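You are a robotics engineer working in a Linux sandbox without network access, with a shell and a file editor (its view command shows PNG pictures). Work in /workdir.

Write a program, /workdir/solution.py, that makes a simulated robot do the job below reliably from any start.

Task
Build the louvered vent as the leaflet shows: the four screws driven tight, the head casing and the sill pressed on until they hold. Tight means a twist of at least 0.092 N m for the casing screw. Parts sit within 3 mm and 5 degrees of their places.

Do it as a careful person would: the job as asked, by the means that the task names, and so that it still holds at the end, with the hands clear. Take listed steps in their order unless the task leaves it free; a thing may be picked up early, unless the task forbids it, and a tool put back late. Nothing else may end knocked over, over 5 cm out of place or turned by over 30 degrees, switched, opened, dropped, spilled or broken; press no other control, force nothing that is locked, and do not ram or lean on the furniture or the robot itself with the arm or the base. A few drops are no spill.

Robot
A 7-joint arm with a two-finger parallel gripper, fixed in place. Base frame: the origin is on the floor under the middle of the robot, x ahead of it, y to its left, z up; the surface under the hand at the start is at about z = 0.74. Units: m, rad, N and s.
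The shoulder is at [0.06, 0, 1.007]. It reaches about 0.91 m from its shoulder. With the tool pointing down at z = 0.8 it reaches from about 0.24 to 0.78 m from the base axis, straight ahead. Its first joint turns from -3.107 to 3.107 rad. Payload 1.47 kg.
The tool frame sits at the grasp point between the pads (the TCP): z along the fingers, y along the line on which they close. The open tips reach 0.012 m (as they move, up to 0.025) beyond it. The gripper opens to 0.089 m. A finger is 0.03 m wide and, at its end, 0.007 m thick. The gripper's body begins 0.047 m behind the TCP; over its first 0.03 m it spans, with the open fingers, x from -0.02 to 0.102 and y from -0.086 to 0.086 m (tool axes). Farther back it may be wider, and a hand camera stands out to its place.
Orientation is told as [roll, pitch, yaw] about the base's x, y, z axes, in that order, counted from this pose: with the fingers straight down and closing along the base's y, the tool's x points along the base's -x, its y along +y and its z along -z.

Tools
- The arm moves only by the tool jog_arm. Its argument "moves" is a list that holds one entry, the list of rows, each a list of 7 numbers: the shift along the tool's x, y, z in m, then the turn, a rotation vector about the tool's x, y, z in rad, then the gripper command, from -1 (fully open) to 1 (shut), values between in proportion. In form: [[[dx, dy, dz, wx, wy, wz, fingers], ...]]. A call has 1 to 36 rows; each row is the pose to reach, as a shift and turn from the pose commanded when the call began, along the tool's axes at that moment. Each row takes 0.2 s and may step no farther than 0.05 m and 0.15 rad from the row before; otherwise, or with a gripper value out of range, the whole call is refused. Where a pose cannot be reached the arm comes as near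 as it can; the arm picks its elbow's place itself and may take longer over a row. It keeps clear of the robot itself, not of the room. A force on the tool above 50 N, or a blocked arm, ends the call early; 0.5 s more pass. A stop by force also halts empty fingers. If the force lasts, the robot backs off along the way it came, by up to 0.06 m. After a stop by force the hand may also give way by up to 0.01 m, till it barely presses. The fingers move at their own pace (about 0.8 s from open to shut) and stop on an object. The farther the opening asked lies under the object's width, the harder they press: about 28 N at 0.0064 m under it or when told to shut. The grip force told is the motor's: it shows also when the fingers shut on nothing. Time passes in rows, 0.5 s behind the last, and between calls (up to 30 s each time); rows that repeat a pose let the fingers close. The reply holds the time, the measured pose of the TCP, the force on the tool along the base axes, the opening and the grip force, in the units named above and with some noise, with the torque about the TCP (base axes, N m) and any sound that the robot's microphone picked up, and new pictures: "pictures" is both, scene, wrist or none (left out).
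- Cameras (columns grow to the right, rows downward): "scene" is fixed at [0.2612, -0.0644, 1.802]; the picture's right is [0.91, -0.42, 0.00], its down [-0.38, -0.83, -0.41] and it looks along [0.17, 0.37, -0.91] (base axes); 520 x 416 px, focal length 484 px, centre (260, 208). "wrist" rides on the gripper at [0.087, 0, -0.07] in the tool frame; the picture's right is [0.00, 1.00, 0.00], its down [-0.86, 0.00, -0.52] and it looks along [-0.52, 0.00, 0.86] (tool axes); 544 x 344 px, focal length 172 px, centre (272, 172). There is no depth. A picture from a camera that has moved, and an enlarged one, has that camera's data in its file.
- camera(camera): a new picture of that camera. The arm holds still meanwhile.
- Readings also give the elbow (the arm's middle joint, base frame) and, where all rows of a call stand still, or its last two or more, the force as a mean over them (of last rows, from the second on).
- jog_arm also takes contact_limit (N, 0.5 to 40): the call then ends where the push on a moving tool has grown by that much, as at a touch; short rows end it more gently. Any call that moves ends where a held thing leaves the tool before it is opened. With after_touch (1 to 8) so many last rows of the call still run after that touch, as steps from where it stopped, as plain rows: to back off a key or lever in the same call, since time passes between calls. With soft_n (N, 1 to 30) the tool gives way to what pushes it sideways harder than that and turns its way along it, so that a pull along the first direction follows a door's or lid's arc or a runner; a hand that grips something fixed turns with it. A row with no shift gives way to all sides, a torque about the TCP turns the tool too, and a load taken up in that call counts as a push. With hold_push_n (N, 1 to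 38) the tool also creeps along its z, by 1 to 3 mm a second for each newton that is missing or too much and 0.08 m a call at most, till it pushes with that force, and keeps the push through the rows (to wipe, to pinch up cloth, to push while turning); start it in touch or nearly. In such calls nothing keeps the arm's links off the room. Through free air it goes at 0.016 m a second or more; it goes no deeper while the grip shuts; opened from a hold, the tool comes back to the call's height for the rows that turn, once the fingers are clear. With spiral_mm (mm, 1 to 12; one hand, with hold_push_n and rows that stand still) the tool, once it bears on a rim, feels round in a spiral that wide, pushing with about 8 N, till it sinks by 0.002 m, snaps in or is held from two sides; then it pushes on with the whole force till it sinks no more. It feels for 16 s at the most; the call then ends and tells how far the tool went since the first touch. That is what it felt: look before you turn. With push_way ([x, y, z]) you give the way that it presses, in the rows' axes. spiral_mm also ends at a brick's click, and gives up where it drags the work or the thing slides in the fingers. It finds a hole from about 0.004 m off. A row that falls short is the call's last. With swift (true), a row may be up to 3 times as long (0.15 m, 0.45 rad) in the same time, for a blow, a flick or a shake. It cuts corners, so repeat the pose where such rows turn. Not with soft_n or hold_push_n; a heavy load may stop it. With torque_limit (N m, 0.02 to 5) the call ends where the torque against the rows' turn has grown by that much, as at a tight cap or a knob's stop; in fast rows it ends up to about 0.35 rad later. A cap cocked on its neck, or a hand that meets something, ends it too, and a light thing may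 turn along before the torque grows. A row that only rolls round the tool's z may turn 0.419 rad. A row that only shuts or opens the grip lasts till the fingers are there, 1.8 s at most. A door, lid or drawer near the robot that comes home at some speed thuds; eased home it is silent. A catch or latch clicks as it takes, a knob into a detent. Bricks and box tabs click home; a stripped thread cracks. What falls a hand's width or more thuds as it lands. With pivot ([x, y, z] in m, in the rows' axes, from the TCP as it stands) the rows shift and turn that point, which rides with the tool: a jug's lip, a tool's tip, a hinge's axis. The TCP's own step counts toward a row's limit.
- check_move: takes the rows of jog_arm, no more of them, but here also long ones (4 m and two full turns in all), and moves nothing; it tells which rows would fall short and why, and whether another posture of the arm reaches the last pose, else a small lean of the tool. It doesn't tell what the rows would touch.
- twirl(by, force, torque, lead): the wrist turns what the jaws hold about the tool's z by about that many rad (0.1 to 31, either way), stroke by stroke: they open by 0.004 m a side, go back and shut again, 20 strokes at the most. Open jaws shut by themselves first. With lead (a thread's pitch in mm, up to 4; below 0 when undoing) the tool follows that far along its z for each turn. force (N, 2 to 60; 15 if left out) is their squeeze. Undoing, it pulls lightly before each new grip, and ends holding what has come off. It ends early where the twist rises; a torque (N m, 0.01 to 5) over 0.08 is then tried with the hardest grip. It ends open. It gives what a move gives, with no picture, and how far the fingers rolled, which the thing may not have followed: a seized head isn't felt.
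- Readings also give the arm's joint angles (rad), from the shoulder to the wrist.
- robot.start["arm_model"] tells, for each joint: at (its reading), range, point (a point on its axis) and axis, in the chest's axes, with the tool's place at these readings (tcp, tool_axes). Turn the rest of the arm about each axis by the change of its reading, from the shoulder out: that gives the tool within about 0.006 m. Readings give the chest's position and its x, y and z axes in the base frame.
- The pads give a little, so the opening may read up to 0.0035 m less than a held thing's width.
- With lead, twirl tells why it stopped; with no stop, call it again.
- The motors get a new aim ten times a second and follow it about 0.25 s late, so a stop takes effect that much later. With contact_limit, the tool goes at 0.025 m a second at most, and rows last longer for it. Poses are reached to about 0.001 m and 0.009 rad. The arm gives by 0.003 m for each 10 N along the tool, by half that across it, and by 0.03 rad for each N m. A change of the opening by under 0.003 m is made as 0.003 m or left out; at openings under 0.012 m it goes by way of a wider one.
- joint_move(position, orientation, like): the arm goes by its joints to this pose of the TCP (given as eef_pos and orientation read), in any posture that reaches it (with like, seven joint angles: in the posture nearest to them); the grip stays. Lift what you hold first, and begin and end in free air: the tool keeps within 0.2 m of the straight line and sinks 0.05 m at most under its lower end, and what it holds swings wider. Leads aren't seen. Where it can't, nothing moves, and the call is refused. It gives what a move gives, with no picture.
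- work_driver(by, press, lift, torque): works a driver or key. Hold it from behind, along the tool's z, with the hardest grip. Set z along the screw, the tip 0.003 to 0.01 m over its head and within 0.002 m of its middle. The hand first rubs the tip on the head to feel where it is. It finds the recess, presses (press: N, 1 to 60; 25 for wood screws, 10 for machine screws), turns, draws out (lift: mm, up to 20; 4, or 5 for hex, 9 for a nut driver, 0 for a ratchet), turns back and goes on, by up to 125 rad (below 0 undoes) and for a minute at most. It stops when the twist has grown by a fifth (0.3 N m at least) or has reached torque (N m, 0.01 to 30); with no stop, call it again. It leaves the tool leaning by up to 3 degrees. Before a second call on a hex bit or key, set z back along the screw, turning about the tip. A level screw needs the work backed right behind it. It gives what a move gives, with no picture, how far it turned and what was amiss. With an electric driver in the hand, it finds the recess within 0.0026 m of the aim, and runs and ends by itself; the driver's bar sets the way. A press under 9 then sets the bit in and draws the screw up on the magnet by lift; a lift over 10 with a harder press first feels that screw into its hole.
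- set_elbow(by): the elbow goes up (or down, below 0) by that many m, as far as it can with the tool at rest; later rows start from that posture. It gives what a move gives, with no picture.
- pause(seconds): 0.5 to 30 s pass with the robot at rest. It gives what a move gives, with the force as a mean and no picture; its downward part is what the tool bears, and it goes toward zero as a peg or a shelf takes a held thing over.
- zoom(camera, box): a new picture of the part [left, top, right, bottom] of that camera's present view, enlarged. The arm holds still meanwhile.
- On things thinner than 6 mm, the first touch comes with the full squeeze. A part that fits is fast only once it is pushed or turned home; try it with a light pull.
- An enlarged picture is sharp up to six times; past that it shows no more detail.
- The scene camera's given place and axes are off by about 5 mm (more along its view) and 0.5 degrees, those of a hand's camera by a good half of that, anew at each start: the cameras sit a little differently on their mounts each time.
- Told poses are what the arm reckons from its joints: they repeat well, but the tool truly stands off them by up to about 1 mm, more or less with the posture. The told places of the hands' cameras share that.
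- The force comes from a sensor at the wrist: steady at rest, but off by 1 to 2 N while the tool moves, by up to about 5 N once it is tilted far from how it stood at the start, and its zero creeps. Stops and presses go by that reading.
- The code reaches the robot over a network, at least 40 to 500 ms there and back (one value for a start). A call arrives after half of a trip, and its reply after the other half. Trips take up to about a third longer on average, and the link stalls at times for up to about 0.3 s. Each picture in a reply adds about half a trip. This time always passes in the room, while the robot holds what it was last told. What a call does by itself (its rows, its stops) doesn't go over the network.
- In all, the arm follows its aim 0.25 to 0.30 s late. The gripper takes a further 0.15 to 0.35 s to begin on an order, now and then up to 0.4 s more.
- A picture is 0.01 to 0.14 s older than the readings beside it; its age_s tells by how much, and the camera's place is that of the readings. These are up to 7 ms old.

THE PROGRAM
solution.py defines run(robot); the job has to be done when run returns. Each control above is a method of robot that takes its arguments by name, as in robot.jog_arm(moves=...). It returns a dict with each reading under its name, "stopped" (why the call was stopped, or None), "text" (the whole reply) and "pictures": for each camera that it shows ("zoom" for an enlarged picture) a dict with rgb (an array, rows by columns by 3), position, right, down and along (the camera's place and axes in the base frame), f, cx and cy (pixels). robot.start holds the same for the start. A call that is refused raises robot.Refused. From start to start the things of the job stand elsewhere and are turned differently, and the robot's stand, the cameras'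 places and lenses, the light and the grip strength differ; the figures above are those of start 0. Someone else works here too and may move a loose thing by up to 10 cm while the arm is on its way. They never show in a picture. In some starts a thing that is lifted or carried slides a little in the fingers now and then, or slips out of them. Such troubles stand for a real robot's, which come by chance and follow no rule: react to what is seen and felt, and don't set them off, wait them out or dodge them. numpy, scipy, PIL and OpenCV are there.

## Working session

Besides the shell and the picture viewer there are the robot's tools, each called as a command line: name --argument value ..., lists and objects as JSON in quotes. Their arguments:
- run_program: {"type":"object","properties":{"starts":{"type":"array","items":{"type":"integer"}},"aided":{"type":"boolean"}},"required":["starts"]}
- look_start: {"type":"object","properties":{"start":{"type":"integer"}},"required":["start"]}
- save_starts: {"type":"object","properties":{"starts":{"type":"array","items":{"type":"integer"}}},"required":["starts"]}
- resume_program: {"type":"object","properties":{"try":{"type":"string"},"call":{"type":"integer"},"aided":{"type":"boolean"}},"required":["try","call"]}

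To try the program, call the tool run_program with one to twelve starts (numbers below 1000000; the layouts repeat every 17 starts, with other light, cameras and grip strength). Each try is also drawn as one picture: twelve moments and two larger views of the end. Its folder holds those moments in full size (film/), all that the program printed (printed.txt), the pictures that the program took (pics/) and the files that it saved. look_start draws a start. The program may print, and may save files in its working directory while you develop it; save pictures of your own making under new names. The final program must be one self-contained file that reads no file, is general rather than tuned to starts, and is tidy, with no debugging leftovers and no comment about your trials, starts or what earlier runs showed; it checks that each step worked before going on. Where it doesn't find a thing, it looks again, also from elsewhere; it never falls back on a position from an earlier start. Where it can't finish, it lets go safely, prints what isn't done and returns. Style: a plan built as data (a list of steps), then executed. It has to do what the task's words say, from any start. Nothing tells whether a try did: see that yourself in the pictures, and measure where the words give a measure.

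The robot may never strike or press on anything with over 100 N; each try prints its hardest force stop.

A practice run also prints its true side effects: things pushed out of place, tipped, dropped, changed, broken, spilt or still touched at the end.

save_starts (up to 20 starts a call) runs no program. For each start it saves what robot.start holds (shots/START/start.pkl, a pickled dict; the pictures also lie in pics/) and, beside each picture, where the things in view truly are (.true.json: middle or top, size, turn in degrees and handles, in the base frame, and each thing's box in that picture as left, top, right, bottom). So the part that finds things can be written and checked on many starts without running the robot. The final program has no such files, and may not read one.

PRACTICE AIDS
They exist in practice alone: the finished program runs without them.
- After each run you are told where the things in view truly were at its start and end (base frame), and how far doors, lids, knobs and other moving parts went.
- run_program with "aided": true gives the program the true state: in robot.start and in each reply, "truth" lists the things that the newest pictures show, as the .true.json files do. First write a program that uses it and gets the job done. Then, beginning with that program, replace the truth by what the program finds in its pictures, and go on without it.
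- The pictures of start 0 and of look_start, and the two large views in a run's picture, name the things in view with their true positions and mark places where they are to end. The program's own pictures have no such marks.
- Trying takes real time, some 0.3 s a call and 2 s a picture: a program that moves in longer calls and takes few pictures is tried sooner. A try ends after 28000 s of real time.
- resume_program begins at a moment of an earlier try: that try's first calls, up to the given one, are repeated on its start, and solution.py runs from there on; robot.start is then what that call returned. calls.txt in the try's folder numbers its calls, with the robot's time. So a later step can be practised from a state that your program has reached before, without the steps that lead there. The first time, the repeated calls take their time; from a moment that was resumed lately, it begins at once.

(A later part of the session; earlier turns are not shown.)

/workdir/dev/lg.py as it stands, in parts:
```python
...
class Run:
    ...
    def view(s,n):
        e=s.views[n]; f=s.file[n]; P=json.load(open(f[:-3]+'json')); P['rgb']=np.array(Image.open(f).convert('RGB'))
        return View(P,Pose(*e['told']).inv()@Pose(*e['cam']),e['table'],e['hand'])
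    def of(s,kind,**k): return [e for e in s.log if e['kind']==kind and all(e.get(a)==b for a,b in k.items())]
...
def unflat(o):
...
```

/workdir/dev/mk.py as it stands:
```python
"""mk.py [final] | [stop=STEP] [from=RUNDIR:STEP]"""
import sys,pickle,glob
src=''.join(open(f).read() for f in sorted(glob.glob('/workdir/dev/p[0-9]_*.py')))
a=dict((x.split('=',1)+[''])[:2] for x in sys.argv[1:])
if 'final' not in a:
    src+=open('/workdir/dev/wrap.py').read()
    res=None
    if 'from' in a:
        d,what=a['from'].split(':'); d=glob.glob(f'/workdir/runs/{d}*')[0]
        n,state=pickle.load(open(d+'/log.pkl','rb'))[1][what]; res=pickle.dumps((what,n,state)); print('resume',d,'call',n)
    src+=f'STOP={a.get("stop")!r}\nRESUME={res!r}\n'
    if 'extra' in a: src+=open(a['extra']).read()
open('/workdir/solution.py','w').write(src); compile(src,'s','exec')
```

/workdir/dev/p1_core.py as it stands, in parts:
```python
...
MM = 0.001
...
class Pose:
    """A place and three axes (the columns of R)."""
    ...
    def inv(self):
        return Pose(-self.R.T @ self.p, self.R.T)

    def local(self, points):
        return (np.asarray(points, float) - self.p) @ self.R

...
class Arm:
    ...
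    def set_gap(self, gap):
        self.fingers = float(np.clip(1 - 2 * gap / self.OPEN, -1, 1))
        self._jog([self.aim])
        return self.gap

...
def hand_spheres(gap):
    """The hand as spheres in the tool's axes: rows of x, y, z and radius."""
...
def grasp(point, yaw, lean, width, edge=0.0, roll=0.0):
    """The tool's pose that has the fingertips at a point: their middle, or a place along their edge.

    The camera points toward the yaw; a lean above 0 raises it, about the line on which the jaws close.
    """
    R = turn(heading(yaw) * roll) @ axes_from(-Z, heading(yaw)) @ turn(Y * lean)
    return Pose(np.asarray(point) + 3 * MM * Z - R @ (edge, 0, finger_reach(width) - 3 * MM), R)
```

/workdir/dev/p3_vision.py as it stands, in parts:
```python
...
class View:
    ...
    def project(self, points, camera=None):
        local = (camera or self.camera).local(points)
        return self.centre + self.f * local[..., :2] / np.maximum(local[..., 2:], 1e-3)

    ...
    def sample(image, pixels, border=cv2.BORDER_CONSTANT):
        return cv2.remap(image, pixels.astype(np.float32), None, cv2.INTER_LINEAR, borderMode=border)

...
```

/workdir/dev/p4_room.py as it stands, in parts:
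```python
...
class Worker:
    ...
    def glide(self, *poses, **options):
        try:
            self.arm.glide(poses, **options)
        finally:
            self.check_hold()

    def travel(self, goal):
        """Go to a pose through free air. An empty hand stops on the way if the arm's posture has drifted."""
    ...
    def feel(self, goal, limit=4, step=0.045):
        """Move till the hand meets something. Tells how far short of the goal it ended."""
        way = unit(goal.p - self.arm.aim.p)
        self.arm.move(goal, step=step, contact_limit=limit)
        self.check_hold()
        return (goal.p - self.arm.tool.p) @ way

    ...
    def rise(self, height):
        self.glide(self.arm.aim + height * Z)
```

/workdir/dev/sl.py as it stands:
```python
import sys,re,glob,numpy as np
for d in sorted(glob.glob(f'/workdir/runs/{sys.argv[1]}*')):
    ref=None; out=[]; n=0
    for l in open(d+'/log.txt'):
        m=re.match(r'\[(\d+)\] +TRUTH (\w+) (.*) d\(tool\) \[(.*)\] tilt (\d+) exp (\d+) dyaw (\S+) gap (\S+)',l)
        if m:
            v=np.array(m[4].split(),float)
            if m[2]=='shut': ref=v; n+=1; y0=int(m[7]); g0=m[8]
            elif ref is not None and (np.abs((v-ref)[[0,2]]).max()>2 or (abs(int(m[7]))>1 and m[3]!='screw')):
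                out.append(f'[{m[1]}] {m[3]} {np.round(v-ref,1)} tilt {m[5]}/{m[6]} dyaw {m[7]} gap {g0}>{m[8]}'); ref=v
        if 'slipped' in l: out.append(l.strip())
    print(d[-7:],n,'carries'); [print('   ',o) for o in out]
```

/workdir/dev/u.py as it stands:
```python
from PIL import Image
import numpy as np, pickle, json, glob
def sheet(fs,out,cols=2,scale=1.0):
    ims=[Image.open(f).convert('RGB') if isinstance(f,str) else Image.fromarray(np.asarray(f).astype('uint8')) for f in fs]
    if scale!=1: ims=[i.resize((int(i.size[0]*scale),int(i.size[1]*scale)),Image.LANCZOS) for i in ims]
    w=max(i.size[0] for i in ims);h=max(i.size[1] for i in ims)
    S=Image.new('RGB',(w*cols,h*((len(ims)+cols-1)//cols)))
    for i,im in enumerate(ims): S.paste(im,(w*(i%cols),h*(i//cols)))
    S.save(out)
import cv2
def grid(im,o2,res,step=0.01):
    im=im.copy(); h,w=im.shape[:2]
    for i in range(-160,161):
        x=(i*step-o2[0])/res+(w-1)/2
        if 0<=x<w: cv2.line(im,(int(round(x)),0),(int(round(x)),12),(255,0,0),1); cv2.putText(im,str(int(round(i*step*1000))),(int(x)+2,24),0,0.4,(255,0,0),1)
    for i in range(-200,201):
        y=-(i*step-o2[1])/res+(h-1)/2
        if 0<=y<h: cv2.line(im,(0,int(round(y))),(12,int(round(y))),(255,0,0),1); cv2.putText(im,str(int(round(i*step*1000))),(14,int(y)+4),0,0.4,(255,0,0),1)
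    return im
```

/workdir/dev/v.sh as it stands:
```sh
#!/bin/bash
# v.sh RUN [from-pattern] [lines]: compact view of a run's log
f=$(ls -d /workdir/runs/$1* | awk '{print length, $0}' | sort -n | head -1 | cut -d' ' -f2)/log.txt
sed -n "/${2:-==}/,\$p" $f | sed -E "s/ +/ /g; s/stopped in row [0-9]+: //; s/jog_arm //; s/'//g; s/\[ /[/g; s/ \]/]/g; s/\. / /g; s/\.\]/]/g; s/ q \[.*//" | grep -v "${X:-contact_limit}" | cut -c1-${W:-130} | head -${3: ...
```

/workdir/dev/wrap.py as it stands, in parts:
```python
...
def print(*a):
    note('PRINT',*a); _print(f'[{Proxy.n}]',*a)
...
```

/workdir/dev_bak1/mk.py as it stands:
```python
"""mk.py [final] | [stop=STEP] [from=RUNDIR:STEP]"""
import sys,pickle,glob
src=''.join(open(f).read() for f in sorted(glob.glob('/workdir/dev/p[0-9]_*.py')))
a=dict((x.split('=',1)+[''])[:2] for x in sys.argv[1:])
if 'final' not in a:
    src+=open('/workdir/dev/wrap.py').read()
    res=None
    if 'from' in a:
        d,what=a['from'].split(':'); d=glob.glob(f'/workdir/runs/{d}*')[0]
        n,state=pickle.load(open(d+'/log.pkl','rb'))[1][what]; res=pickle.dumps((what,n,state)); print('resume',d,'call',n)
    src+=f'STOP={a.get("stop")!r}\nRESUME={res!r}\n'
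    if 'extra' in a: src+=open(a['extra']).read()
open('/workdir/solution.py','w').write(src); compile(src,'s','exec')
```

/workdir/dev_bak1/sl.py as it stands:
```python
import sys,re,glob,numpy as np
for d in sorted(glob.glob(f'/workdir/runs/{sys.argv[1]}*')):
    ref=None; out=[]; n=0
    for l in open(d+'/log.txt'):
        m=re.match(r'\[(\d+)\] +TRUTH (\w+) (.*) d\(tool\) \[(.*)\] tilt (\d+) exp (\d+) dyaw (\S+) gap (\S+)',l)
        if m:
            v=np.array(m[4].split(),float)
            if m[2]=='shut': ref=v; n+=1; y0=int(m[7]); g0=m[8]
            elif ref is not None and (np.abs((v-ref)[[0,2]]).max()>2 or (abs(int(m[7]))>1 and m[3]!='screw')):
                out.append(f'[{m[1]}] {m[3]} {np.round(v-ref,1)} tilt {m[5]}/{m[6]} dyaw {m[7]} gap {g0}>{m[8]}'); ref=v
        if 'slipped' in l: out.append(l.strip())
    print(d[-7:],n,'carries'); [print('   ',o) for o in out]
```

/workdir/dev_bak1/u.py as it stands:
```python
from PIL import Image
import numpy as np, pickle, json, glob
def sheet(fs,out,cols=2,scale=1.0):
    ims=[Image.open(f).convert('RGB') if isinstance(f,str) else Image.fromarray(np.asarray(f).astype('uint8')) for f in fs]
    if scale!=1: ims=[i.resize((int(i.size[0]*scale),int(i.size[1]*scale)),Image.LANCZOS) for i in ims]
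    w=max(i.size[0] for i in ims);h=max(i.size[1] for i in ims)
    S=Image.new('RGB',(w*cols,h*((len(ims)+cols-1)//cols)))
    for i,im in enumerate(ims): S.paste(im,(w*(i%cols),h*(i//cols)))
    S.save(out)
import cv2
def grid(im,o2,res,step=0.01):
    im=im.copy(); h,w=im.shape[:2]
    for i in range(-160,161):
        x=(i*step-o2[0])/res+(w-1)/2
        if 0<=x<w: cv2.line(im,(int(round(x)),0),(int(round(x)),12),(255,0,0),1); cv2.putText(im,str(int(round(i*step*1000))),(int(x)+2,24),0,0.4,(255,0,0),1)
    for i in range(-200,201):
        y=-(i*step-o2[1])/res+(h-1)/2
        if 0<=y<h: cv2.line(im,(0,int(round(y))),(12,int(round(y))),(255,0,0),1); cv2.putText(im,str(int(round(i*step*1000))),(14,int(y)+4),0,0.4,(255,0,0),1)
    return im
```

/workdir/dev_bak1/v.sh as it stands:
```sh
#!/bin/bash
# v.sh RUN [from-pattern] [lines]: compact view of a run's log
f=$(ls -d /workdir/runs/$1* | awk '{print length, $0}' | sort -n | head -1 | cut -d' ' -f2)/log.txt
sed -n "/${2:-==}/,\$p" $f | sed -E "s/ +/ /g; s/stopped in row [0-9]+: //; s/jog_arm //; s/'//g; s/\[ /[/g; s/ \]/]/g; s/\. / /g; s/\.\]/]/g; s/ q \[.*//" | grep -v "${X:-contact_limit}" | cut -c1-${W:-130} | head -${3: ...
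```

run_program --starts '[4,5,6]' --aided true

```text
start 4: the program ran to its end; ended at 568 s after 301 calls; force stops 0; side effects: none; picture: runs/036_start4/film.png
truly, at the start (base frame, m): louver slat middle [0.126, 0.409, 0.774], turned 45.0 degrees; louver slat middle [0.146, 0.428, 0.774], turned 45.0 degrees; louver slat middle [0.166, 0.448, 0.774], turned 45.0 degrees; louver slat middle [0.185, 0.468, 0.774], turned 45.0 degrees; louver slat middle [0.205, 0.488, 0.774], turned 45.0 degrees; louver slat middle [0.225, 0.508, 0.774], turned 45.0 degrees; louver slat middle [0.245, 0.527, 0.774], turned 45.0 degrees; louver slat middle [0.265, 0.547, 0.774], turned 45.0 degrees; louver slat middle [0.284, 0.567, 0.774], turned 45.0 degrees; side casing middle [0.31, 0.173, 0.746], turned -39.0 degrees; side casing middle [0.379, 0.218, 0.746], turned -45.0 degrees; head casing middle [0.54, 0.049, 0.755], turned 116.0 degrees; dark sill middle [0.633, -0.005, 0.753], turned -37.0 degrees
truly, at the end (base frame, m): louver slat middle [0.383, 0.401, 0.767], turned 135.0 degrees; louver slat middle [0.542, 0.243, 0.767], turned 135.0 degrees; louver slat middle [0.522, 0.263, 0.767], turned -45.0 degrees; louver slat middle [0.502, 0.282, 0.767], turned -45.0 degrees; louver slat middle [0.483, 0.303, 0.767], turned -45.0 degrees; louver slat middle [0.463, 0.323, 0.767], turned -45.0 degrees; louver slat middle [0.443, 0.342, 0.767], turned -45.0 degrees; louver slat middle [0.423, 0.362, 0.767], turned -45.0 degrees; louver slat middle [0.404, 0.382, 0.767], turned -45.0 degrees; side casing middle [0.31, 0.173, 0.746], turned -39.0 degrees; side casing middle [0.379, 0.218, 0.746], turned -45.0 degrees; head casing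 middle [0.54, 0.049, 0.755], turned 116.0 degrees; dark sill middle [0.633, -0.005, 0.753], turned -37.0 degrees; casing screw middle [0.539, -0.103, 0.743], turned -86.0 degrees; vent frame middle [0.463, 0.322, 0.769], turned -45.0 degrees; electric cross screwdriver middle [0.676, 0.179, 0.899], turned -44.0 degrees
truly, parts that move: way bar (green end pushed in: it drives in; red: o slides from -5 (shut) to 5 (open) mm: 5 at the start, 5 to 5 on the way, 5 at the end; electric cross screwdriver shaft turns from 0 (shut) to 360 (open) degrees: -0 at the start, -0 to -0 on the way, -0 at the end
[245] far side casing: the fingers missed the side casing
[256] far side casing: the fingers missed the side casing
[267] far side casing: the fingers missed the side casing
[278] far side casing: the fingers missed the side casing
[289] far side casing: the fingers missed the side casing
[300] far side casing: the fingers missed the side casing
[301] Not done: far side casing and the steps after it

start 5: the program ran to its end; ended at 712 s after 459 calls; force stops 0; side effects: vent drivers power is still touched; picture: runs/036_start5/film.png
truly, at the start (base frame, m): louver slat middle [0.161, 0.444, 0.774], turned 45.0 degrees; louver slat middle [0.181, 0.464, 0.774], turned 45.0 degrees; louver slat middle [0.201, 0.484, 0.774], turned 45.0 degrees; louver slat middle [0.221, 0.503, 0.774], turned 45.0 degrees; louver slat middle [0.24, 0.523, 0.774], turned 45.0 degrees; louver slat middle [0.26, 0.543, 0.774], turned 45.0 degrees; louver slat middle [0.28, 0.563, 0.774], turned 45.0 degrees; louver slat middle [0.3, 0.583, 0.774], turned 45.0 degrees; louver slat middle [0.32, 0.602, 0.774], turned 45.0 degrees; side casing middle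 [0.328, 0.215, 0.746], turned -47.0 degrees; side casing middle [0.345, 0.295, 0.746], turned -48.0 degrees; head casing middle [0.591, 0.105, 0.755], turned -45.0 degrees; dark sill middle [0.695, 0.054, 0.753], turned -45.0 degrees; casing screw middle [0.683, -0.151, 0.743], turned 60.0 degrees; vent frame middle [0.499, 0.357, 0.769], turned -45.0 degrees; vent leaflet middle [0.619, 0.549, 0.873], turned -41.0 degrees
truly, at the end (base frame, m): louver slat middle [0.418, 0.436, 0.767], turned -45.0 degrees; louver slat middle [0.578, 0.279, 0.767], turned -45.0 degrees; louver slat middle [0.557, 0.298, 0.767], turned -45.0 degrees; louver slat middle [0.537, 0.318, 0.767], turned -45.0 degrees; louver slat middle [0.517, 0.337, 0.767], turned -45.0 degrees; louver slat middle [0.498, 0.358, 0.767], turned -45.0 degrees; louver slat middle [0.478, 0.377, 0.767], turned -45.0 degrees; louver slat middle [0.459, 0.397, 0.767], turned -45.0 degrees; louver slat middle [0.439, 0.417, 0.767], turned -45.0 degrees; side casing middle [0.446, 0.305, 0.796], turned -45.0 degrees; side casing middle [0.551, 0.41, 0.796], turned -45.0 degrees; head casing middle [0.591, 0.105, 0.755], turned -45.0 degrees; dark sill middle [0.695, 0.054, 0.753], turned -45.0 degrees; electric cross screwdriver middle [0.784, 0.246, 1.108], turned -47.0 degrees; way bar (green end pushed in: it drives in; red: o middle [0.78, 0.242, 1.058], slid to 0.005 (shut -0.005, open 0.005); electric cross screwdriver shaft middle [0.784, 0.246, 1.004], turned to -0.0 degrees (shut 0.0, open 360.0)
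truly, parts that move: way bar (green end pushed in: it drives in; red: o slides from -5 (shut) to 5 (open) mm: 5 at the start, 5 to 5 on the way, 5 at the end; electric cross screwdriver shaft turns from 0 (shut) to 360 (open) degrees: -0 at the start, -0 to -0 on the way, -0 at the end
[453] drive screw 1: no free way for the arm
[454] drive screw 1: no free way for the arm
[455] drive screw 1: no free way for the arm
[456] drive screw 1: no free way for the arm
[457] drive screw 1: no free way for the arm
[458] drive screw 1: no free way for the arm
[459] Not done: drive screw 1 and the steps after it

start 6: the program ran to its end; ended at 983 s after 581 calls; force stops 0; side effects: vent drivers power is still touched; picture: runs/036_start6/film.png
truly, at the start (base frame, m): louver slat middle [0.091, 0.515, 0.774], turned 45.0 degrees; louver slat middle [0.11, 0.535, 0.774], turned 45.0 degrees; louver slat middle [0.13, 0.554, 0.774], turned 45.0 degrees; louver slat middle [0.15, 0.574, 0.774], turned 45.0 degrees; louver slat middle [0.17, 0.594, 0.774], turned 45.0 degrees; louver slat middle [0.19, 0.614, 0.774], turned 45.0 degrees; louver slat middle [0.209, 0.634, 0.774], turned 45.0 degrees; louver slat middle [0.229, 0.653, 0.774], turned 45.0 degrees; louver slat middle [0.249, 0.673, 0.774], turned 45.0 degrees; side casing middle [0.197, 0.334, 0.746], turned -47.0 degrees; side casing middle [0.365, 0.277, 0.746], turned -50.0 degrees; head casing middle [0.54, 0.151, 0.755], turned -43.0 degrees; dark sill middle [0.56, 0.09, 0.753], turned -46.0 degrees; vent frame middle [0.428, 0.428, 0.769], turned -45.0 degrees
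truly, at the end (base frame, m): louver slat middle [0.348, 0.507, 0.767], turned -45.0 degrees; louver slat middle [0.506, 0.348, 0.767], turned -45.0 degrees; louver slat middle [0.486, 0.368, 0.767], turned -45.0 degrees; louver slat middle [0.467, 0.388, 0.767], turned -45.0 degrees; louver slat middle [0.447, 0.408, 0.767], turned -45.0 degrees; louver slat middle [0.427, 0.428, 0.767], turned -45.0 degrees; louver slat middle [0.407, 0.448, 0.767], turned -45.0 degrees; louver slat middle [0.388, 0.468, 0.767], turned -45.0 degrees; louver slat middle [0.368, 0.487, 0.767], turned -45.0 degrees; side casing middle [0.479, 0.48, 0.796], turned 135.0 degrees; side casing middle [0.375, 0.375, 0.796], turned -45.0 degrees; head casing middle [0.54, 0.151, 0.755], turned -43.0 degrees; dark sill middle [0.56, 0.09, 0.753], turned -46.0 degrees; casing screw middle [0.449, 0.301, 0.803], turned 51.0 degrees; casing screw middle [0.554, 0.406, 0.803], turned 150.0 degrees; casing screw middle [0.405, 0.556, 0.803], turned -27.0 degrees
truly, parts that move: way bar (green end pushed in: it drives in; red: o slides from -5 (shut) to 5 (open) mm: 5 at the start, 5 to 5 on the way, 5 at the end
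[188] slat 7: the slat does not go into its grooves
[515] drive screw 1: the screw is not tight
[528] drive screw 1: the screw is not tight
[541] drive screw 1: the screw is not tight
[554] drive screw 1: the screw is not tight
[567] drive screw 1: the screw is not tight
[580] drive screw 1: the screw is not tight
[581] Not done: drive screw 1 and the steps after it
```

```bash
cd /workdir/dev; python3 sl.py 036; ./v.sh 036_start4 "== far side" 14; echo; X=zzz W=200 ./v.sh 036_start6 "== slat 7" 28;  echo; X=zzz W=220 ./v.sh 036_start6 "== drive screw 1" 32 | tail -24
```

```text
_start4 9 carries
    [192] slat [0.8 1.2 2.1] tilt 45/45 dyaw 0 gap 6.7>6.7
_start5 20 carries
    [111] slat [ 1.3 -0.3  2.7] tilt 45/45 dyaw 1 gap 6.8>6.8
_start6 20 carries
    [271] side casing [2.2 0.4 0.4] tilt 1/0 dyaw -0 gap 32.1>32.1
    [348] screw [-2.1 -2.  -1.1] tilt 1/84 dyaw 15 gap 8.7>8.7
[230] == far side casing t 449.8
[232] search cream [(0.76, 14, -133), (0.73, -2, -213)]
[234] search cream [(0.79, 14, -133), (0.73, -2, -213), (0.67, -19, -133)]
[235] fit side casing share 0.81 at [14.9 -133.1 0] d [-0.4 0.5 0] [0 0 -0.2]
[235] fit side casing share 0.81 at [14.9 -133.1 0] d [0.4 -0.5 0] [0 0 -0.2]
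[240] UNWIND [1.6 -0.3 -1 2.5 -0.3 0.8 -1.5] [0.6 -0.1 -0 2.5 0 0.8 -1.7] took 2.1000000000000227
[242] fit side casing share 0.96 at [15.4 -133.4 0] d [0.5 -0.2 0] [0 0 -0]
[244] feel short 6.7 tcp [0.7 -133.7 31.6]
[245] PRINT far side casing: the fingers missed the side casing
[248] search cream [(0.82, 15, -133), (0.70, -2, -214), (0.69, -19, -133)]
[249] fit side casing share 0.83 at [15 -133 0] d [-0.2 -0.2 0] [0 0 -0.2]
[249] fit side casing share 0.83 at [15 -133 0] d [0.2 0.2 0] [0 0 -0.2]
[253] fit side casing share 0.96 at [15.5 -133.4 0] d [0.4 -0.4 0] [0 0 -0]
[255] feel short 6.7 tcp [0.7 -133.2 31.7]

[164] == slat 7 t 274.0
[168] feel short 0.0 tcp [-287.5 -119 65]
[169] shut slat True 7.2 tool z [-50 -0 -86]
[170] TRUTH shut slat d(tool) [-2.4 -0.8 1] tilt 0 exp 0 dyaw -0 gap 7.2
[173] TRUTH refit slat d(tool) [-2 0.3 1.4] tilt 45 exp 45 dyaw -0 gap 6.9
[175] {contact_limit: 4} stop: touch [] F [0.3, 0.2, 0.7] M [-0.07, 0.09, 0.12] gap 0.0069 z 0.8312
[175] feel short 22.4 tcp [148.7 -10.8 91.5]
[177] {contact_limit: 4} stop: touch [] F [0.1, 0.4, 2.3] M [0.16, 0.08, 0.21] gap 0.0069 z 0.8311
[177] feel short 21.6 tcp [147.7 -8.2 91.4]
[179] {contact_limit: 4} stop: touch [] F [0.6, -0.1, 0.0] M [-0.03, 0.06, 0.07] gap 0.0069 z 0.833
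[179] feel short 25.3 tcp [151.1 -14 93.3]
[181] {contact_limit: 4} stop: touch [] F [-1.1, -1.3, 0.7] M [-0.03, 0.12, 0.19] gap 0.0069 z 0.83
[181] feel short 19.6 tcp [146 -11.3 90.3]
[183] {contact_limit: 4} stop: touch [] F [0.7, 0.2, 0.7] M [-0.05, 0.17, 0.12] gap 0.0072 z 0.8326
[183] feel short 26.0 tcp [152.4 -10.8 92.9]
[185] {contact_limit: 4} stop: touch [] F [0.6, 0.1, 0.5] M [-0.03, 0.07, 0.08] gap 0.0069 z 0.8319
[185] feel short 23.3 tcp [149.3 -6.2 92.2]
[187] {contact_limit: 4} stop: touch [] F [0.7, 0.1, 0.6] M [-0.05, 0.11, 0.09] gap 0.0069 z 0.8324
[187] feel short 25.0 tcp [151.3 -16.2 92.7]
[188] PRINT slat 7: the slat does not go into its grooves
[191] TRUTH refit slat d(tool) [-1.8 0.2 1] tilt 45 exp 45 dyaw -0 gap 6.9
[193] {contact_limit: 4} stop: touch [] F [0.1, -0.4, 0.5] M [-0.04, 0.15, 0.13] gap 0.0069 z 0.83
[193] feel short 20.5 tcp [147.2 -11.5 90.3]
[195] {contact_limit: 4} stop: touch [] F [0.7, 0.1, 0.5] M [0.0, 0.07, 0.11] gap 0.0069 z 0.8317
[195] feel short 22.9 tcp [148.9 -7.6 92]
[197] feel short -0.4 tcp [132.4 -13.3 75.6]
[203] {contact_limit: 6} stop: touch [] F [1.3, -0.6, 1.2] M [-0.02, 0.1, 0.06] gap 0.0 z 0.8117
[203] feel short 5.0 tcp [115.7 5.1 72]

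[499] TRUTH shut driver d(tool) [-31.1 -0.1 -29.1] tilt 0 exp 0 dyaw 0 gap 42.0
[502] TRUTH refit driver d(tool) [-31.1 0.2 -29.6] tilt 0 exp 0 dyaw 0 gap 42.0
[503] feel short 1.1 tcp [-103.7 74.1 267.5]
[504] {hold_push_n: 8} stop: [] F [1.9, -2.3, 4.8] M [-0.06, -0.15, 0.06] gap 0.042 z 0.9988
[505] {hold_push_n: 10} stop: [] F [2.1, -2.6, 6.7] M [-0.04, -0.24, 0.08] gap 0.042 z 0.9988
[506] {hold_push_n: 10} stop: [] F [1.9, -2.9, 6.9] M [-0.12, -0.2, 0.07] gap 0.042 z 0.9988
[507] {hold_push_n: 10} stop: [] F [1.9, -2.8, 6.8] M [-0.12, -0.17, 0.07] gap 0.042 z 0.9988
[508] {hold_push_n: 10} stop: [] F [1.7, -2.9, 6.8] M [-0.15, -0.18, 0.07] gap 0.042 z 0.9988
[509] {hold_push_n: 12} stop: [] F [2.0, -3.0, 7.8] M [-0.24, -0.2, 0.04] gap 0.042 z 0.9988
[510] {hold_push_n: 12} stop: [] F [1.4, -3.1, 8.1] M [-0.31, -0.08, 0.03] gap 0.042 z 0.9988
[515] FOLLOW fell short
[515] drive 0.008400000000000074 0.0006491547571451095 False
[515] PRINT drive screw 1: the screw is not tight
[518] TRUTH refit driver d(tool) [-30.3 -0.4 -29.4] tilt 1 exp 0 dyaw -0 gap 42.0
[519] feel short -0.1 tcp [-103 73.3 266.3]
[520] {hold_push_n: 8} stop: [] F [1.2, -1.6, 5.1] M [0.04, 0.06, 0.06] gap 0.042 z 0.999
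[521] {hold_push_n: 10} stop: [] F [1.5, -3.2, 8.0] M [-0.32, -0.06, 0.04] gap 0.042 z 0.999
[522] {hold_push_n: 10} stop: [] F [1.3, -2.9, 6.7] M [-0.25, -0.06, 0.04] gap 0.042 z 0.9992
[523] {hold_push_n: 10} stop: [] F [1.5, -2.7, 6.4] M [-0.22, -0.04, 0.04] gap 0.042 z 0.9991
[524] {hold_push_n: 10} stop: [] F [1.4, -2.8, 6.6] M [-0.27, -0.09, 0.03] gap 0.042 z 0.9991
[525] {hold_push_n: 12} stop: [] F [1.2, -3.6, 9.3] M [-0.35, -0.08, 0.05] gap 0.042 z 0.999
[526] {hold_push_n: 12} stop: [] F [1.5, -3.4, 8.9] M [-0.27, -0.12, 0.08] gap 0.042 z 0.999
[528] FOLLOW fell short
[528] drive 0.007000000000000006 0.0008491547571450875 False
```

```bash
cd /workdir/dev; X=zzz W=220 ./v.sh 036_start4 "^.243" 3; for s in 4 5 6; do grep "TRUTH shut slat" ../runs/036_start$s/log.txt | sed 's/.*d(tool)//; s/tilt.*//' | tr -s ' ' | tr '\n' ' '; echo; done; grep "TRUTH shut driver" ../runs/03[236]*/log.txt | cut -c1-120; ./v.sh 036_start6 "== stand screw 1" 42 | grep -v search | tail -22; ./v.sh 036_start6 "== drive screw 1" 9; ls ../runs/036_start6/film ../runs/036_start6/; python3 lg.py 3 036_start4 242 036_start6 502 518
```

```text
 [-1.5 0.7 0.2]   [-1.9 0.8 0.1]   [-1.3 -0.6 0.2]   [-1.4 -0.2 -0. ]   [-1. -0.4 -0.3]   [-1. -0.4 -0.4]   [-1.3 -0.1 -0.3]   [ 0.1 -0.3 -1.2]   [ 0.6 -0.1 -0.9]  
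 [ 0.6 -0.2 -0.7]   [ 0.6 0.3 -0.3]   [-0. -0. 0.1]   [-0.4 -0.2 -0.2]   [-0.2 0.1 0.1]   [ 0.5 -0. -0.3]   [-0. 0.3 -0.1]   [-0.7 -0.3 0.5]   [-0.8 0.3 0.4]  
 [-1.1 0.3 0. ]   [-1.2 0.4 0. ]   [-1.5 -0.9 0.4]   [-1.5 -0.6 0.5]   [-1.4 -0.4 0.9]   [-2. 0.1 0.1]   [-2.4 -0.8 1. ]   [-2.9 -0.2 1. ]   [-2.7 -0.7 0.4]  
../runs/036_start5/log.txt:[452]    TRUTH shut driver d(tool) [-28.   -0.9 -32.6] tilt 0 exp 0 dyaw -0 gap 42.1
../runs/036_start6/log.txt:[499]    TRUTH shut driver d(tool) [-31.1  -0.1 -29.1] tilt 0 exp 0 dyaw 0 gap 42.0
[341] feel short 3.3 tcp [471.4 -127.3 26.5]
[343] shut screw True 8.7 tool z [-51 64 -58]
[344] TRUTH shut screw d(tool) [-0.2 1 1.8] tilt 84 exp 0 dyaw -20 gap 8.7
[348] TRUTH refit screw d(tool) [-2.3 -1 0.7] tilt 1 exp 84 dyaw 15 gap 8.7
[350] feel short -0.1 tcp [-84.2 79.4 94.4]
[354] fit screw head share 1.00 at [-104.6 74.3 63] d [-0 -0.8 0] [0 0 0]
[354] == stand screw 2 t 574.6
[357] fit screw share 0.90 at [484.8 -196.6 0] d [0.4 0.4 0] [0 0 -1.1]
[357] fit screw share 0.52 at [463 -204.5 0] d [-0.5 -0 0] [0 0 -0.4]
[361] fit screw share 0.90 at [485.7 -196.8 0] d [-0.7 0.5 0] [0 0 0.4]
[363] feel short 3.0 tcp [486 -196.4 24.9]
[365] shut screw True 8.7 tool z [-0 -0 -100]
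[366] TRUTH shut screw d(tool) [-0.2 -1.5 -0.2] tilt 84 exp 0 dyaw -27 gap 8.7
[369] TRUTH refit screw d(tool) [-0.7 -1.2 0.2] tilt 84 exp 0 dyaw -27 gap 8.7
[370] feel short 2.8 tcp [485.9 -196.1 25.6]
[375] fit screw share 0.97 at [484.6 -195.8 0] d [0.7 -0.4 0] [0 0 1.9]
[375] fit screw share 0.46 at [467.1 -180.6 0] d [-0.8 -0.5 0] [0 0 2]
[379] fit screw share 0.54 at [485.5 -195.8 0] d [-0.7 -0.7 0] [0 0 -0.1]
[381] feel short 3.0 tcp [493.6 -202.1 26.2]
[383] shut screw True 8.7 tool z [-62 54 -57]
[384] TRUTH shut screw d(tool) [-0.3 1.3 1.3] tilt 84 exp 0 dyaw -16 gap 8.7
[387] TRUTH refit screw d(tool) [-0.5 0.4 0.1] tilt 1 exp 85 dyaw 20 gap 8.7
[487] == drive screw 1 t 784.5
[489] UNWIND [1.1 -0.2 -0.6 2 -0.2 0.6 0.1] [0.4 -0.1 0 2 0 0.5 -0] took 1.6000000000000227
[491] search not orange [(0.33, 288, 104)]
[492] fit driver share 0.98 at [287.5 104.5 7.3] d [0.6 0.5 0.3] [0.2 -0.3 -3.5]
[492] search not blue [(0.47, 364, 135)]
[496] fit driver share 0.93 at [283.7 103.9 6.8] d [0.8 3.7 -0.5] [0 0.1 -0.1]
[497] feel short -0.4 tcp [284.8 102.9 201.6]
[498] shut driver True 42.0 tool z [60 23 -77]
[499] TRUTH shut driver d(tool) [-31.1 -0.1 -29.1] tilt 0 exp 0 dyaw 0 gap 42.0
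../runs/036_start6/:
calls.txt
film
film.png
log.pkl
log.txt
pics
printed.txt
solution.py

../runs/036_start6/film:
00_0s.png
01_42s.png
02_77s.png
03_115s.png
04_163s.png
05_230s.png
06_315s.png
07_444s.png
08_613s.png
09_719s.png
10_843s.png
11_983s.png
```

View /workdir/pics/a.png

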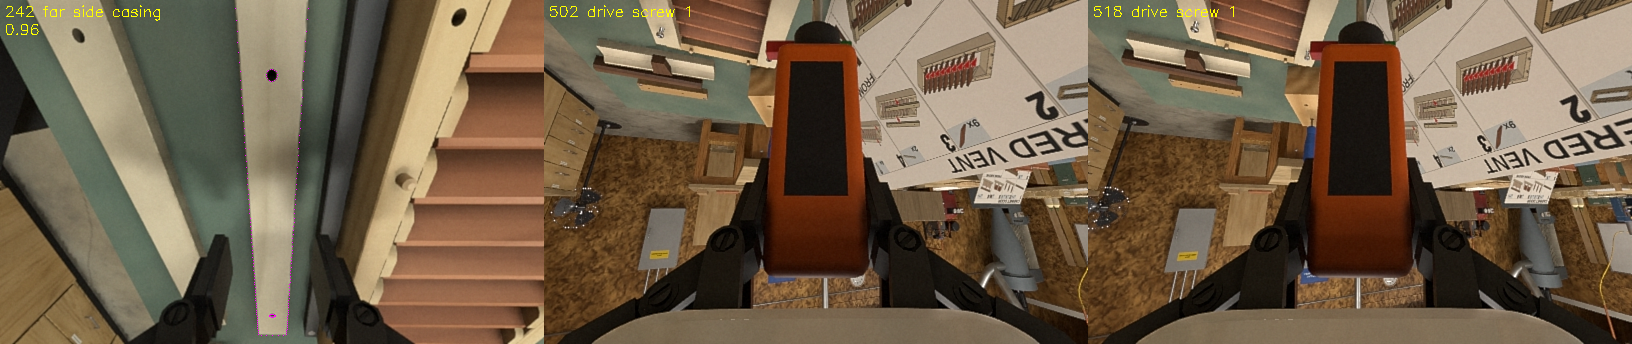

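```bash
cd /workdir/dev; cat > t28.py <<'EOF'
__name__='x'; exec(open('/workdir/dev/lg.py').read())
for name in ('036_start6','036_start5','033_start3','032_start0'):
    r=Run(name); j=unflat(r.saved['drive screw 1'][1]); n0=r.saved['drive screw 1'][0]
    print(name,'head',j.frame.local(j.heads[0])*1000)
    for n in r.views:
        if n0<=n<n0+22:
            print('  ',n,[(t['name'][-6:],np.round(j.frame.local(t['centre'])*1000).tolist()) for t in r.views[n]['truth'] or [] if 'electric' in t['name'] or 'casing screw' in t['name'] and j.frame.local(t['centre'])[0]<0<j.frame.local(t['centre'])[1]],[j.frame.local(e['out'][0])*1000 for e in r.of('fit',n=n)],[j.frame.local((Pose(*e['tool'])@Pose(*e['hold'])).p)*1000 for e in r.of('held',n=n)])
r=Run('036_start4'); j=unflat(r.saved['far side casing'][1]); ims=[]
for n in (232,):
    v=r.view(n)
r=Run('035_start0'); j=unflat(list(r.saved.values())[-1][1])
for n in (113,154):
    v=r.view(n); u,w=np.meshgrid(np.arange(-230,230,0.5),np.arange(150,-150,-0.5)); im=v.sample(v.rgb,v.project(j.frame@(np.dstack([u,w,0*u+8])*MM)))
    for t in range(-220,221,20): cv2.line(im,(2*t+460,0),(2*t+460,600),(255,255,0) if t%100==0 else (90,90,255),1) if abs(t)>150 else 0
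    for t in range(-140,141,20): cv2.line(im,(0,300-2*t),(920,300-2*t),(255,255,0) if t%100==0 else (90,90,255),1) if abs(t)>70 else 0
    ims.append(im)
sheet(ims,'/workdir/pics/a.png',2,0.8)
EOF
python3 t28.py
```

```text
036_start6 head [-104.6   74.3   63. ]
   487 [('driver', [288.0, 105.0, 159.0])] [array([104.5, -74.4,  63. ])] []
   491 [('driver', [288.0, 105.0, 159.0])] [] []
   492 [('driver', [288.0, 105.0, 159.0])] [array([287.5, 104.5,   7.3])] []
   496 [('driver', [288.0, 105.0, 159.0])] [array([283.7, 103.9,   6.8])] []
   499 [('driver', [288.0, 105.0, 159.0])] [] [array([283.3, 103.4,   7.1])]
   502 [('driver', [-101.0, 77.0, 260.0])] [] [array([-105.4,   74.6,  107.7])]
036_start5 head [-105.2   74.    63. ]
   442 [] [array([104.8, -73.7,  63. ])] []
   444 [('driver', [281.0, 122.0, 159.0])] [] []
   445 [('driver', [281.0, 122.0, 159.0])] [array([280. , 122.8,   7.2])] []
   449 [('driver', [281.0, 122.0, 159.0])] [array([280.3, 121.9,   5.8])] []
   452 [('driver', [281.0, 123.0, 159.0])] [] [array([280.2, 123.2,   6. ])]
033_start3 head [-105.1   73.8   63. ]
   451 [(' screw', [-106.0, 74.0, 63.0])] [array([105.1, -73.9,  63. ])] []
   455 [(' screw', [-106.0, 74.0, 63.0])] [] []
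   456 [(' screw', [-106.0, 74.0, 63.0])] [array([276.7,  63.1,   7.2])] []
   458 [(' screw', [-106.0, 74.0, 63.0])] [] []
   459 [(' screw', [-106.0, 74.0, 63.0])] [array([286.5,  81.5,   7. ])] []
   463 [(' screw', [-106.0, 74.0, 63.0])] [array([287.5,  81.3,   5.9])] []
   466 [(' screw', [-106.0, 74.0, 63.0])] [] [array([287.6,  81.6,   5.8])]
   471 [(' screw', [-106.0, 74.0, 63.0])] [array([-105.9,   73.6,   97.9])] [array([-106.2,   74.8,   99. ])]
032_start0 head [-105.7   73.7   63. ]
   438 [(' screw', [-105.0, 74.0, 64.0])] [array([104.4, -73.3,  63. ])] []
   442 [(' screw', [-105.0, 74.0, 64.0])] [] []
   443 [(' screw', [-105.0, 74.0, 64.0])] [array([288.8, 116.4,   7.2])] []
   447 [(' screw', [-105.0, 74.0, 64.0])] [array([289.8, 114.9,   6.7])] []
   450 [(' screw', [-105.0, 74.0, 64.0])] [] []
   455 [(' screw', [-105.0, 74.0, 64.0])] [array([-106.6,   72.5,   96.3])] []
   457 [(' screw', [-105.0, 74.0, 64.0])] [] []
```

View /workdir/pics/a.png

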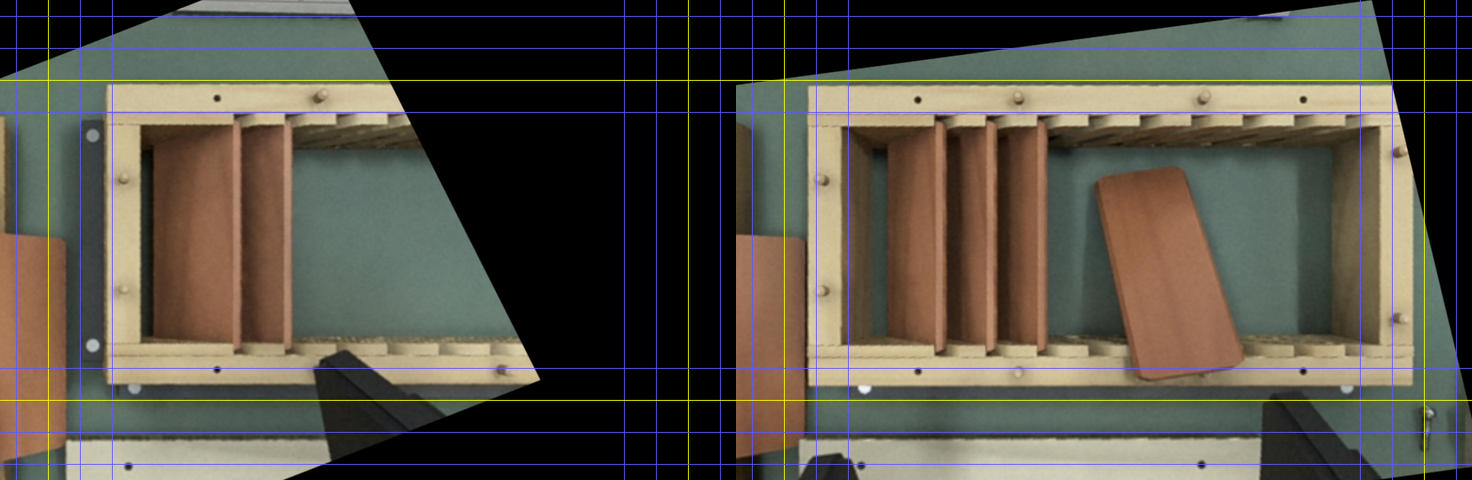

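```bash
cd /workdir/dev; grep -a -A1 "^.24[34]" ../runs/036_start4/log.txt | cut -c1-260; grep "^ *24[1-4]" ../runs/036_start4/calls.txt | cut -c1-300; X=zzz ./v.sh 033_start4 "== far side casing" 12 | tail -7; cat > t28.py <<'EOF'
__name__='x'; exec(open('/workdir/dev/lg.py').read())
r=Run('036_start4'); j=unflat(r.saved['far side casing'][1]); ims=[]
v=r.view(242); im=v.rgb.copy()
for y in (-82,-98,-106): cv2.polylines(im,[np.int32(v.project(j.frame@(np.array([(u,y,10) for u in (-60,30)])*MM))+0.5)],False,(0,255,255),1)
print(j.frame.local(v.camera.p)*1000, j.frame.R.T@(v.camera@j.eye.mount.inv()).R)
sheet([cv2.resize(im,None,fx=2,fy=2)],'/workdir/pics/a.png',1,1)
EOF
python3 t28.py
```

```text
[244]     jog_arm {'contact_limit': 4} stop: stopped in row 1: touch [] F [-0.8, -1.4, 3.4] M [0.06, -0.04, -0.01] gap 0.0475 z 0.7709
[244]    feel short 6.7 tcp [   0.7 -133.7   31.6] q [ 0.6  0.1  0.   2.6 -0.   0.5 -1.7]
[245] PRINT far side casing: the fingers missed the side casing
241 469.7 s jog_arm
242 470.0 s zoom
243 471.2 s jog_arm
244 473.6 s jog_arm
[223] fit side casing share 0.88 at [15 -133.3 0] d [0.7 -0.7 0] [0 0 -0.2]
[227] fit side casing share 0.95 at [15.1 -133.5 0] d [0.1 -0.2 0] [0 0 -0]
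[229] feel short 0.3 tcp [0.9 -133.6 25.3]
[230] shut side casing True 31.9 tool z [0 0 -100]
[231] TRUTH shut side casing d(tool) [0.3 1 -0.9] tilt 0 exp 0 dyaw 0 gap 31.9
[234] fit side casing share 0.99 at [0.9 73.6 84.1] d [0.6 -0.9 -1] [0 -0.3 0]
[234] TRUTH refit side casing d(tool) [-0.5 0 -0.8] tilt 0 exp 0 dyaw -0 gap 31.9
[ -87.  -133.2  136.4] [[-1.  0.  0.]
 [ 0.  1. -0.]
 [-0. -0. -1.]]
```

View /workdir/pics/a.png

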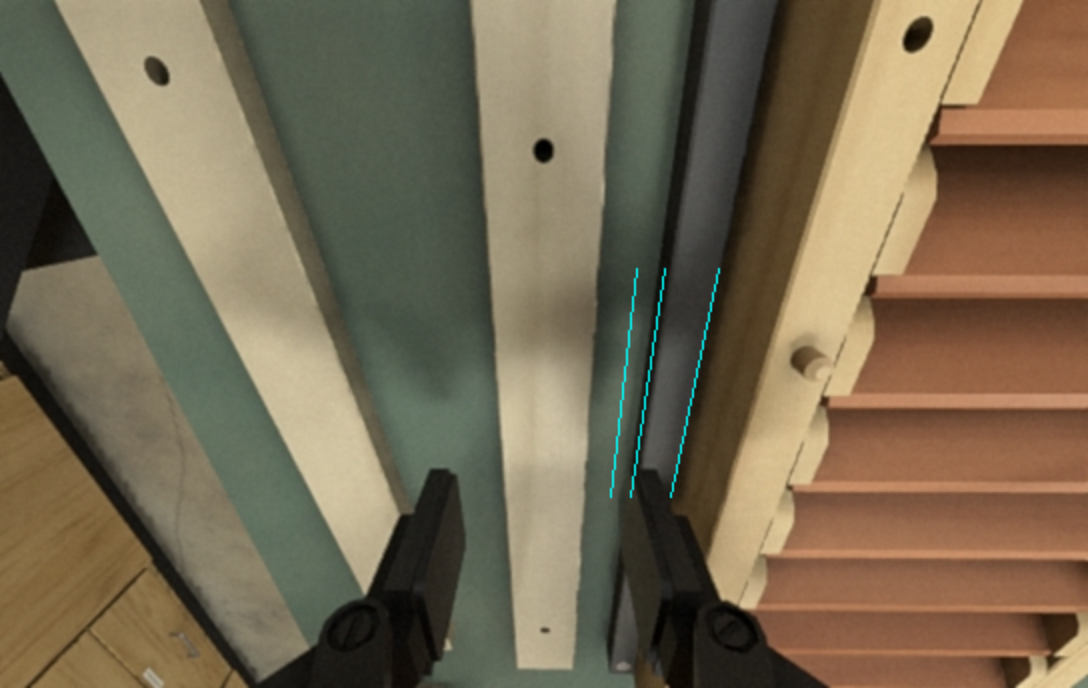

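```bash
cd /workdir/dev; cat > x_p.py <<'EOF'

def probe(self):
    for gap in (0.016,0.048):
        self.arm.set_gap(gap); out=[]
        for d in (4,8.5,10,12,14,16,19,22,26,30):
            g=grasp(self.frame@((0.147-d*MM-gap/2),0,0.05),self.frame.yaw+np.pi/2,0,gap)
            if d==4: self.travel(g+0.02*Z)
            self.glide(g+0.005*Z); s=self.feel(g-0.047*Z,3,0.004); out.append((d,round((0.047-s)*1000,1))); self.glide(self.arm.aim+(g.p[2]+0.005-self.arm.aim.p[2])*Z)
        print(gap,self.arm.gap,[(a,float(b)) for a,b in out])
        S=hand_spheres(gap); self.rise(0.02)
    out=[]
    self.arm.set_gap(0.016)
    for d in (12,14,15,16,17,19,22,26):
        g=grasp(self.frame@((0.147-d*MM),0,0.05),self.frame.yaw+np.pi,0,0.016)
        if d==12: self.travel(g+0.02*Z)
        self.glide(g+0.005*Z); s=self.feel(g-0.047*Z,3,0.004); out.append((d,round((0.047-s)*1000,1))); self.glide(self.arm.aim+(g.p[2]+0.005-self.arm.aim.p[2])*Z)
    print('side',[(a,float(b)) for a,b in out])
    raise SystemExit
PLAN=[(s[0],probe) if s[0]=='slat 1' else s for s in PLAN]
EOF
python3 mk.py "from=036_start4:slat 1" extra=x_p.py
```

```text
resume /workdir/runs/036_start4 call 41
```

resume_program --try "036_start4" --call 41 --aided true

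```text
start 4: the program ran to its end; ended at 214 s after 92 calls; force stops 0; side effects: none; picture: runs/037_start4/film.png
truly, at the start (base frame, m): louver slat middle [0.126, 0.409, 0.774], turned 45.0 degrees; louver slat middle [0.146, 0.428, 0.774], turned 45.0 degrees; louver slat middle [0.166, 0.448, 0.774], turned 45.0 degrees; louver slat middle [0.185, 0.468, 0.774], turned 45.0 degrees; louver slat middle [0.205, 0.488, 0.774], turned 45.0 degrees; louver slat middle [0.225, 0.508, 0.774], turned 45.0 degrees; louver slat middle [0.245, 0.527, 0.774], turned 45.0 degrees; louver slat middle [0.265, 0.547, 0.774], turned 45.0 degrees; louver slat middle [0.284, 0.567, 0.774], turned 45.0 degrees; side casing middle [0.31, 0.173, 0.746], turned -39.0 degrees; side casing middle [0.379, 0.218, 0.746], turned -45.0 degrees; head casing middle [0.54, 0.049, 0.755], turned 116.0 degrees; dark sill middle [0.633, -0.005, 0.753], turned -37.0 degrees
truly, at the end (base frame, m): louver slat middle [0.126, 0.409, 0.774], turned 45.0 degrees; louver slat middle [0.146, 0.428, 0.774], turned 45.0 degrees; louver slat middle [0.166, 0.448, 0.774], turned 45.0 degrees; louver slat middle [0.185, 0.468, 0.774], turned 45.0 degrees; louver slat middle [0.205, 0.488, 0.774], turned 45.0 degrees; louver slat middle [0.225, 0.508, 0.774], turned 45.0 degrees; louver slat middle [0.245, 0.527, 0.774], turned 45.0 degrees; louver slat middle [0.265, 0.547, 0.774], turned 45.0 degrees; louver slat middle [0.284, 0.567, 0.774], turned 45.0 degrees; side casing middle [0.31, 0.173, 0.746], turned -39.0 degrees; side casing middle [0.379, 0.218, 0.746], turned -45.0 degrees; head casing middle [0.54, 0.049, 0.755], turned 116.0 degrees; dark sill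 middle [0.633, -0.005, 0.753], turned -37.0 degrees; casing screw middle [0.539, -0.103, 0.743], turned -86.0 degrees; vent frame middle [0.464, 0.322, 0.769], turned -45.0 degrees; electric cross screwdriver middle [0.676, 0.179, 0.899], turned -44.0 degrees
[73] 0.016 0.0156 [(4, -0.8), (8.5, 7.1), (10, 7.0), (12, 7.0), (14, 40.7), (16, 43.8), (19, 46.0), (22, 47.1), (26, 46.6), (30, 46.9)]
[106] 0.048 0.0475 [(4, -1.1), (8.5, 6.6), (10, 6.5), (12, 6.5), (14, 39.6), (16, 42.6), (19, 45.4), (22, 47.0), (26, 46.8), (30, 47.0)]
[133] side [(12, -0.6), (14, -0.6), (15, 47.3), (16, 47.2), (17, 47.5), (19, 47.2), (22, 47.2), (26, 47.0)]
[133] exit
```

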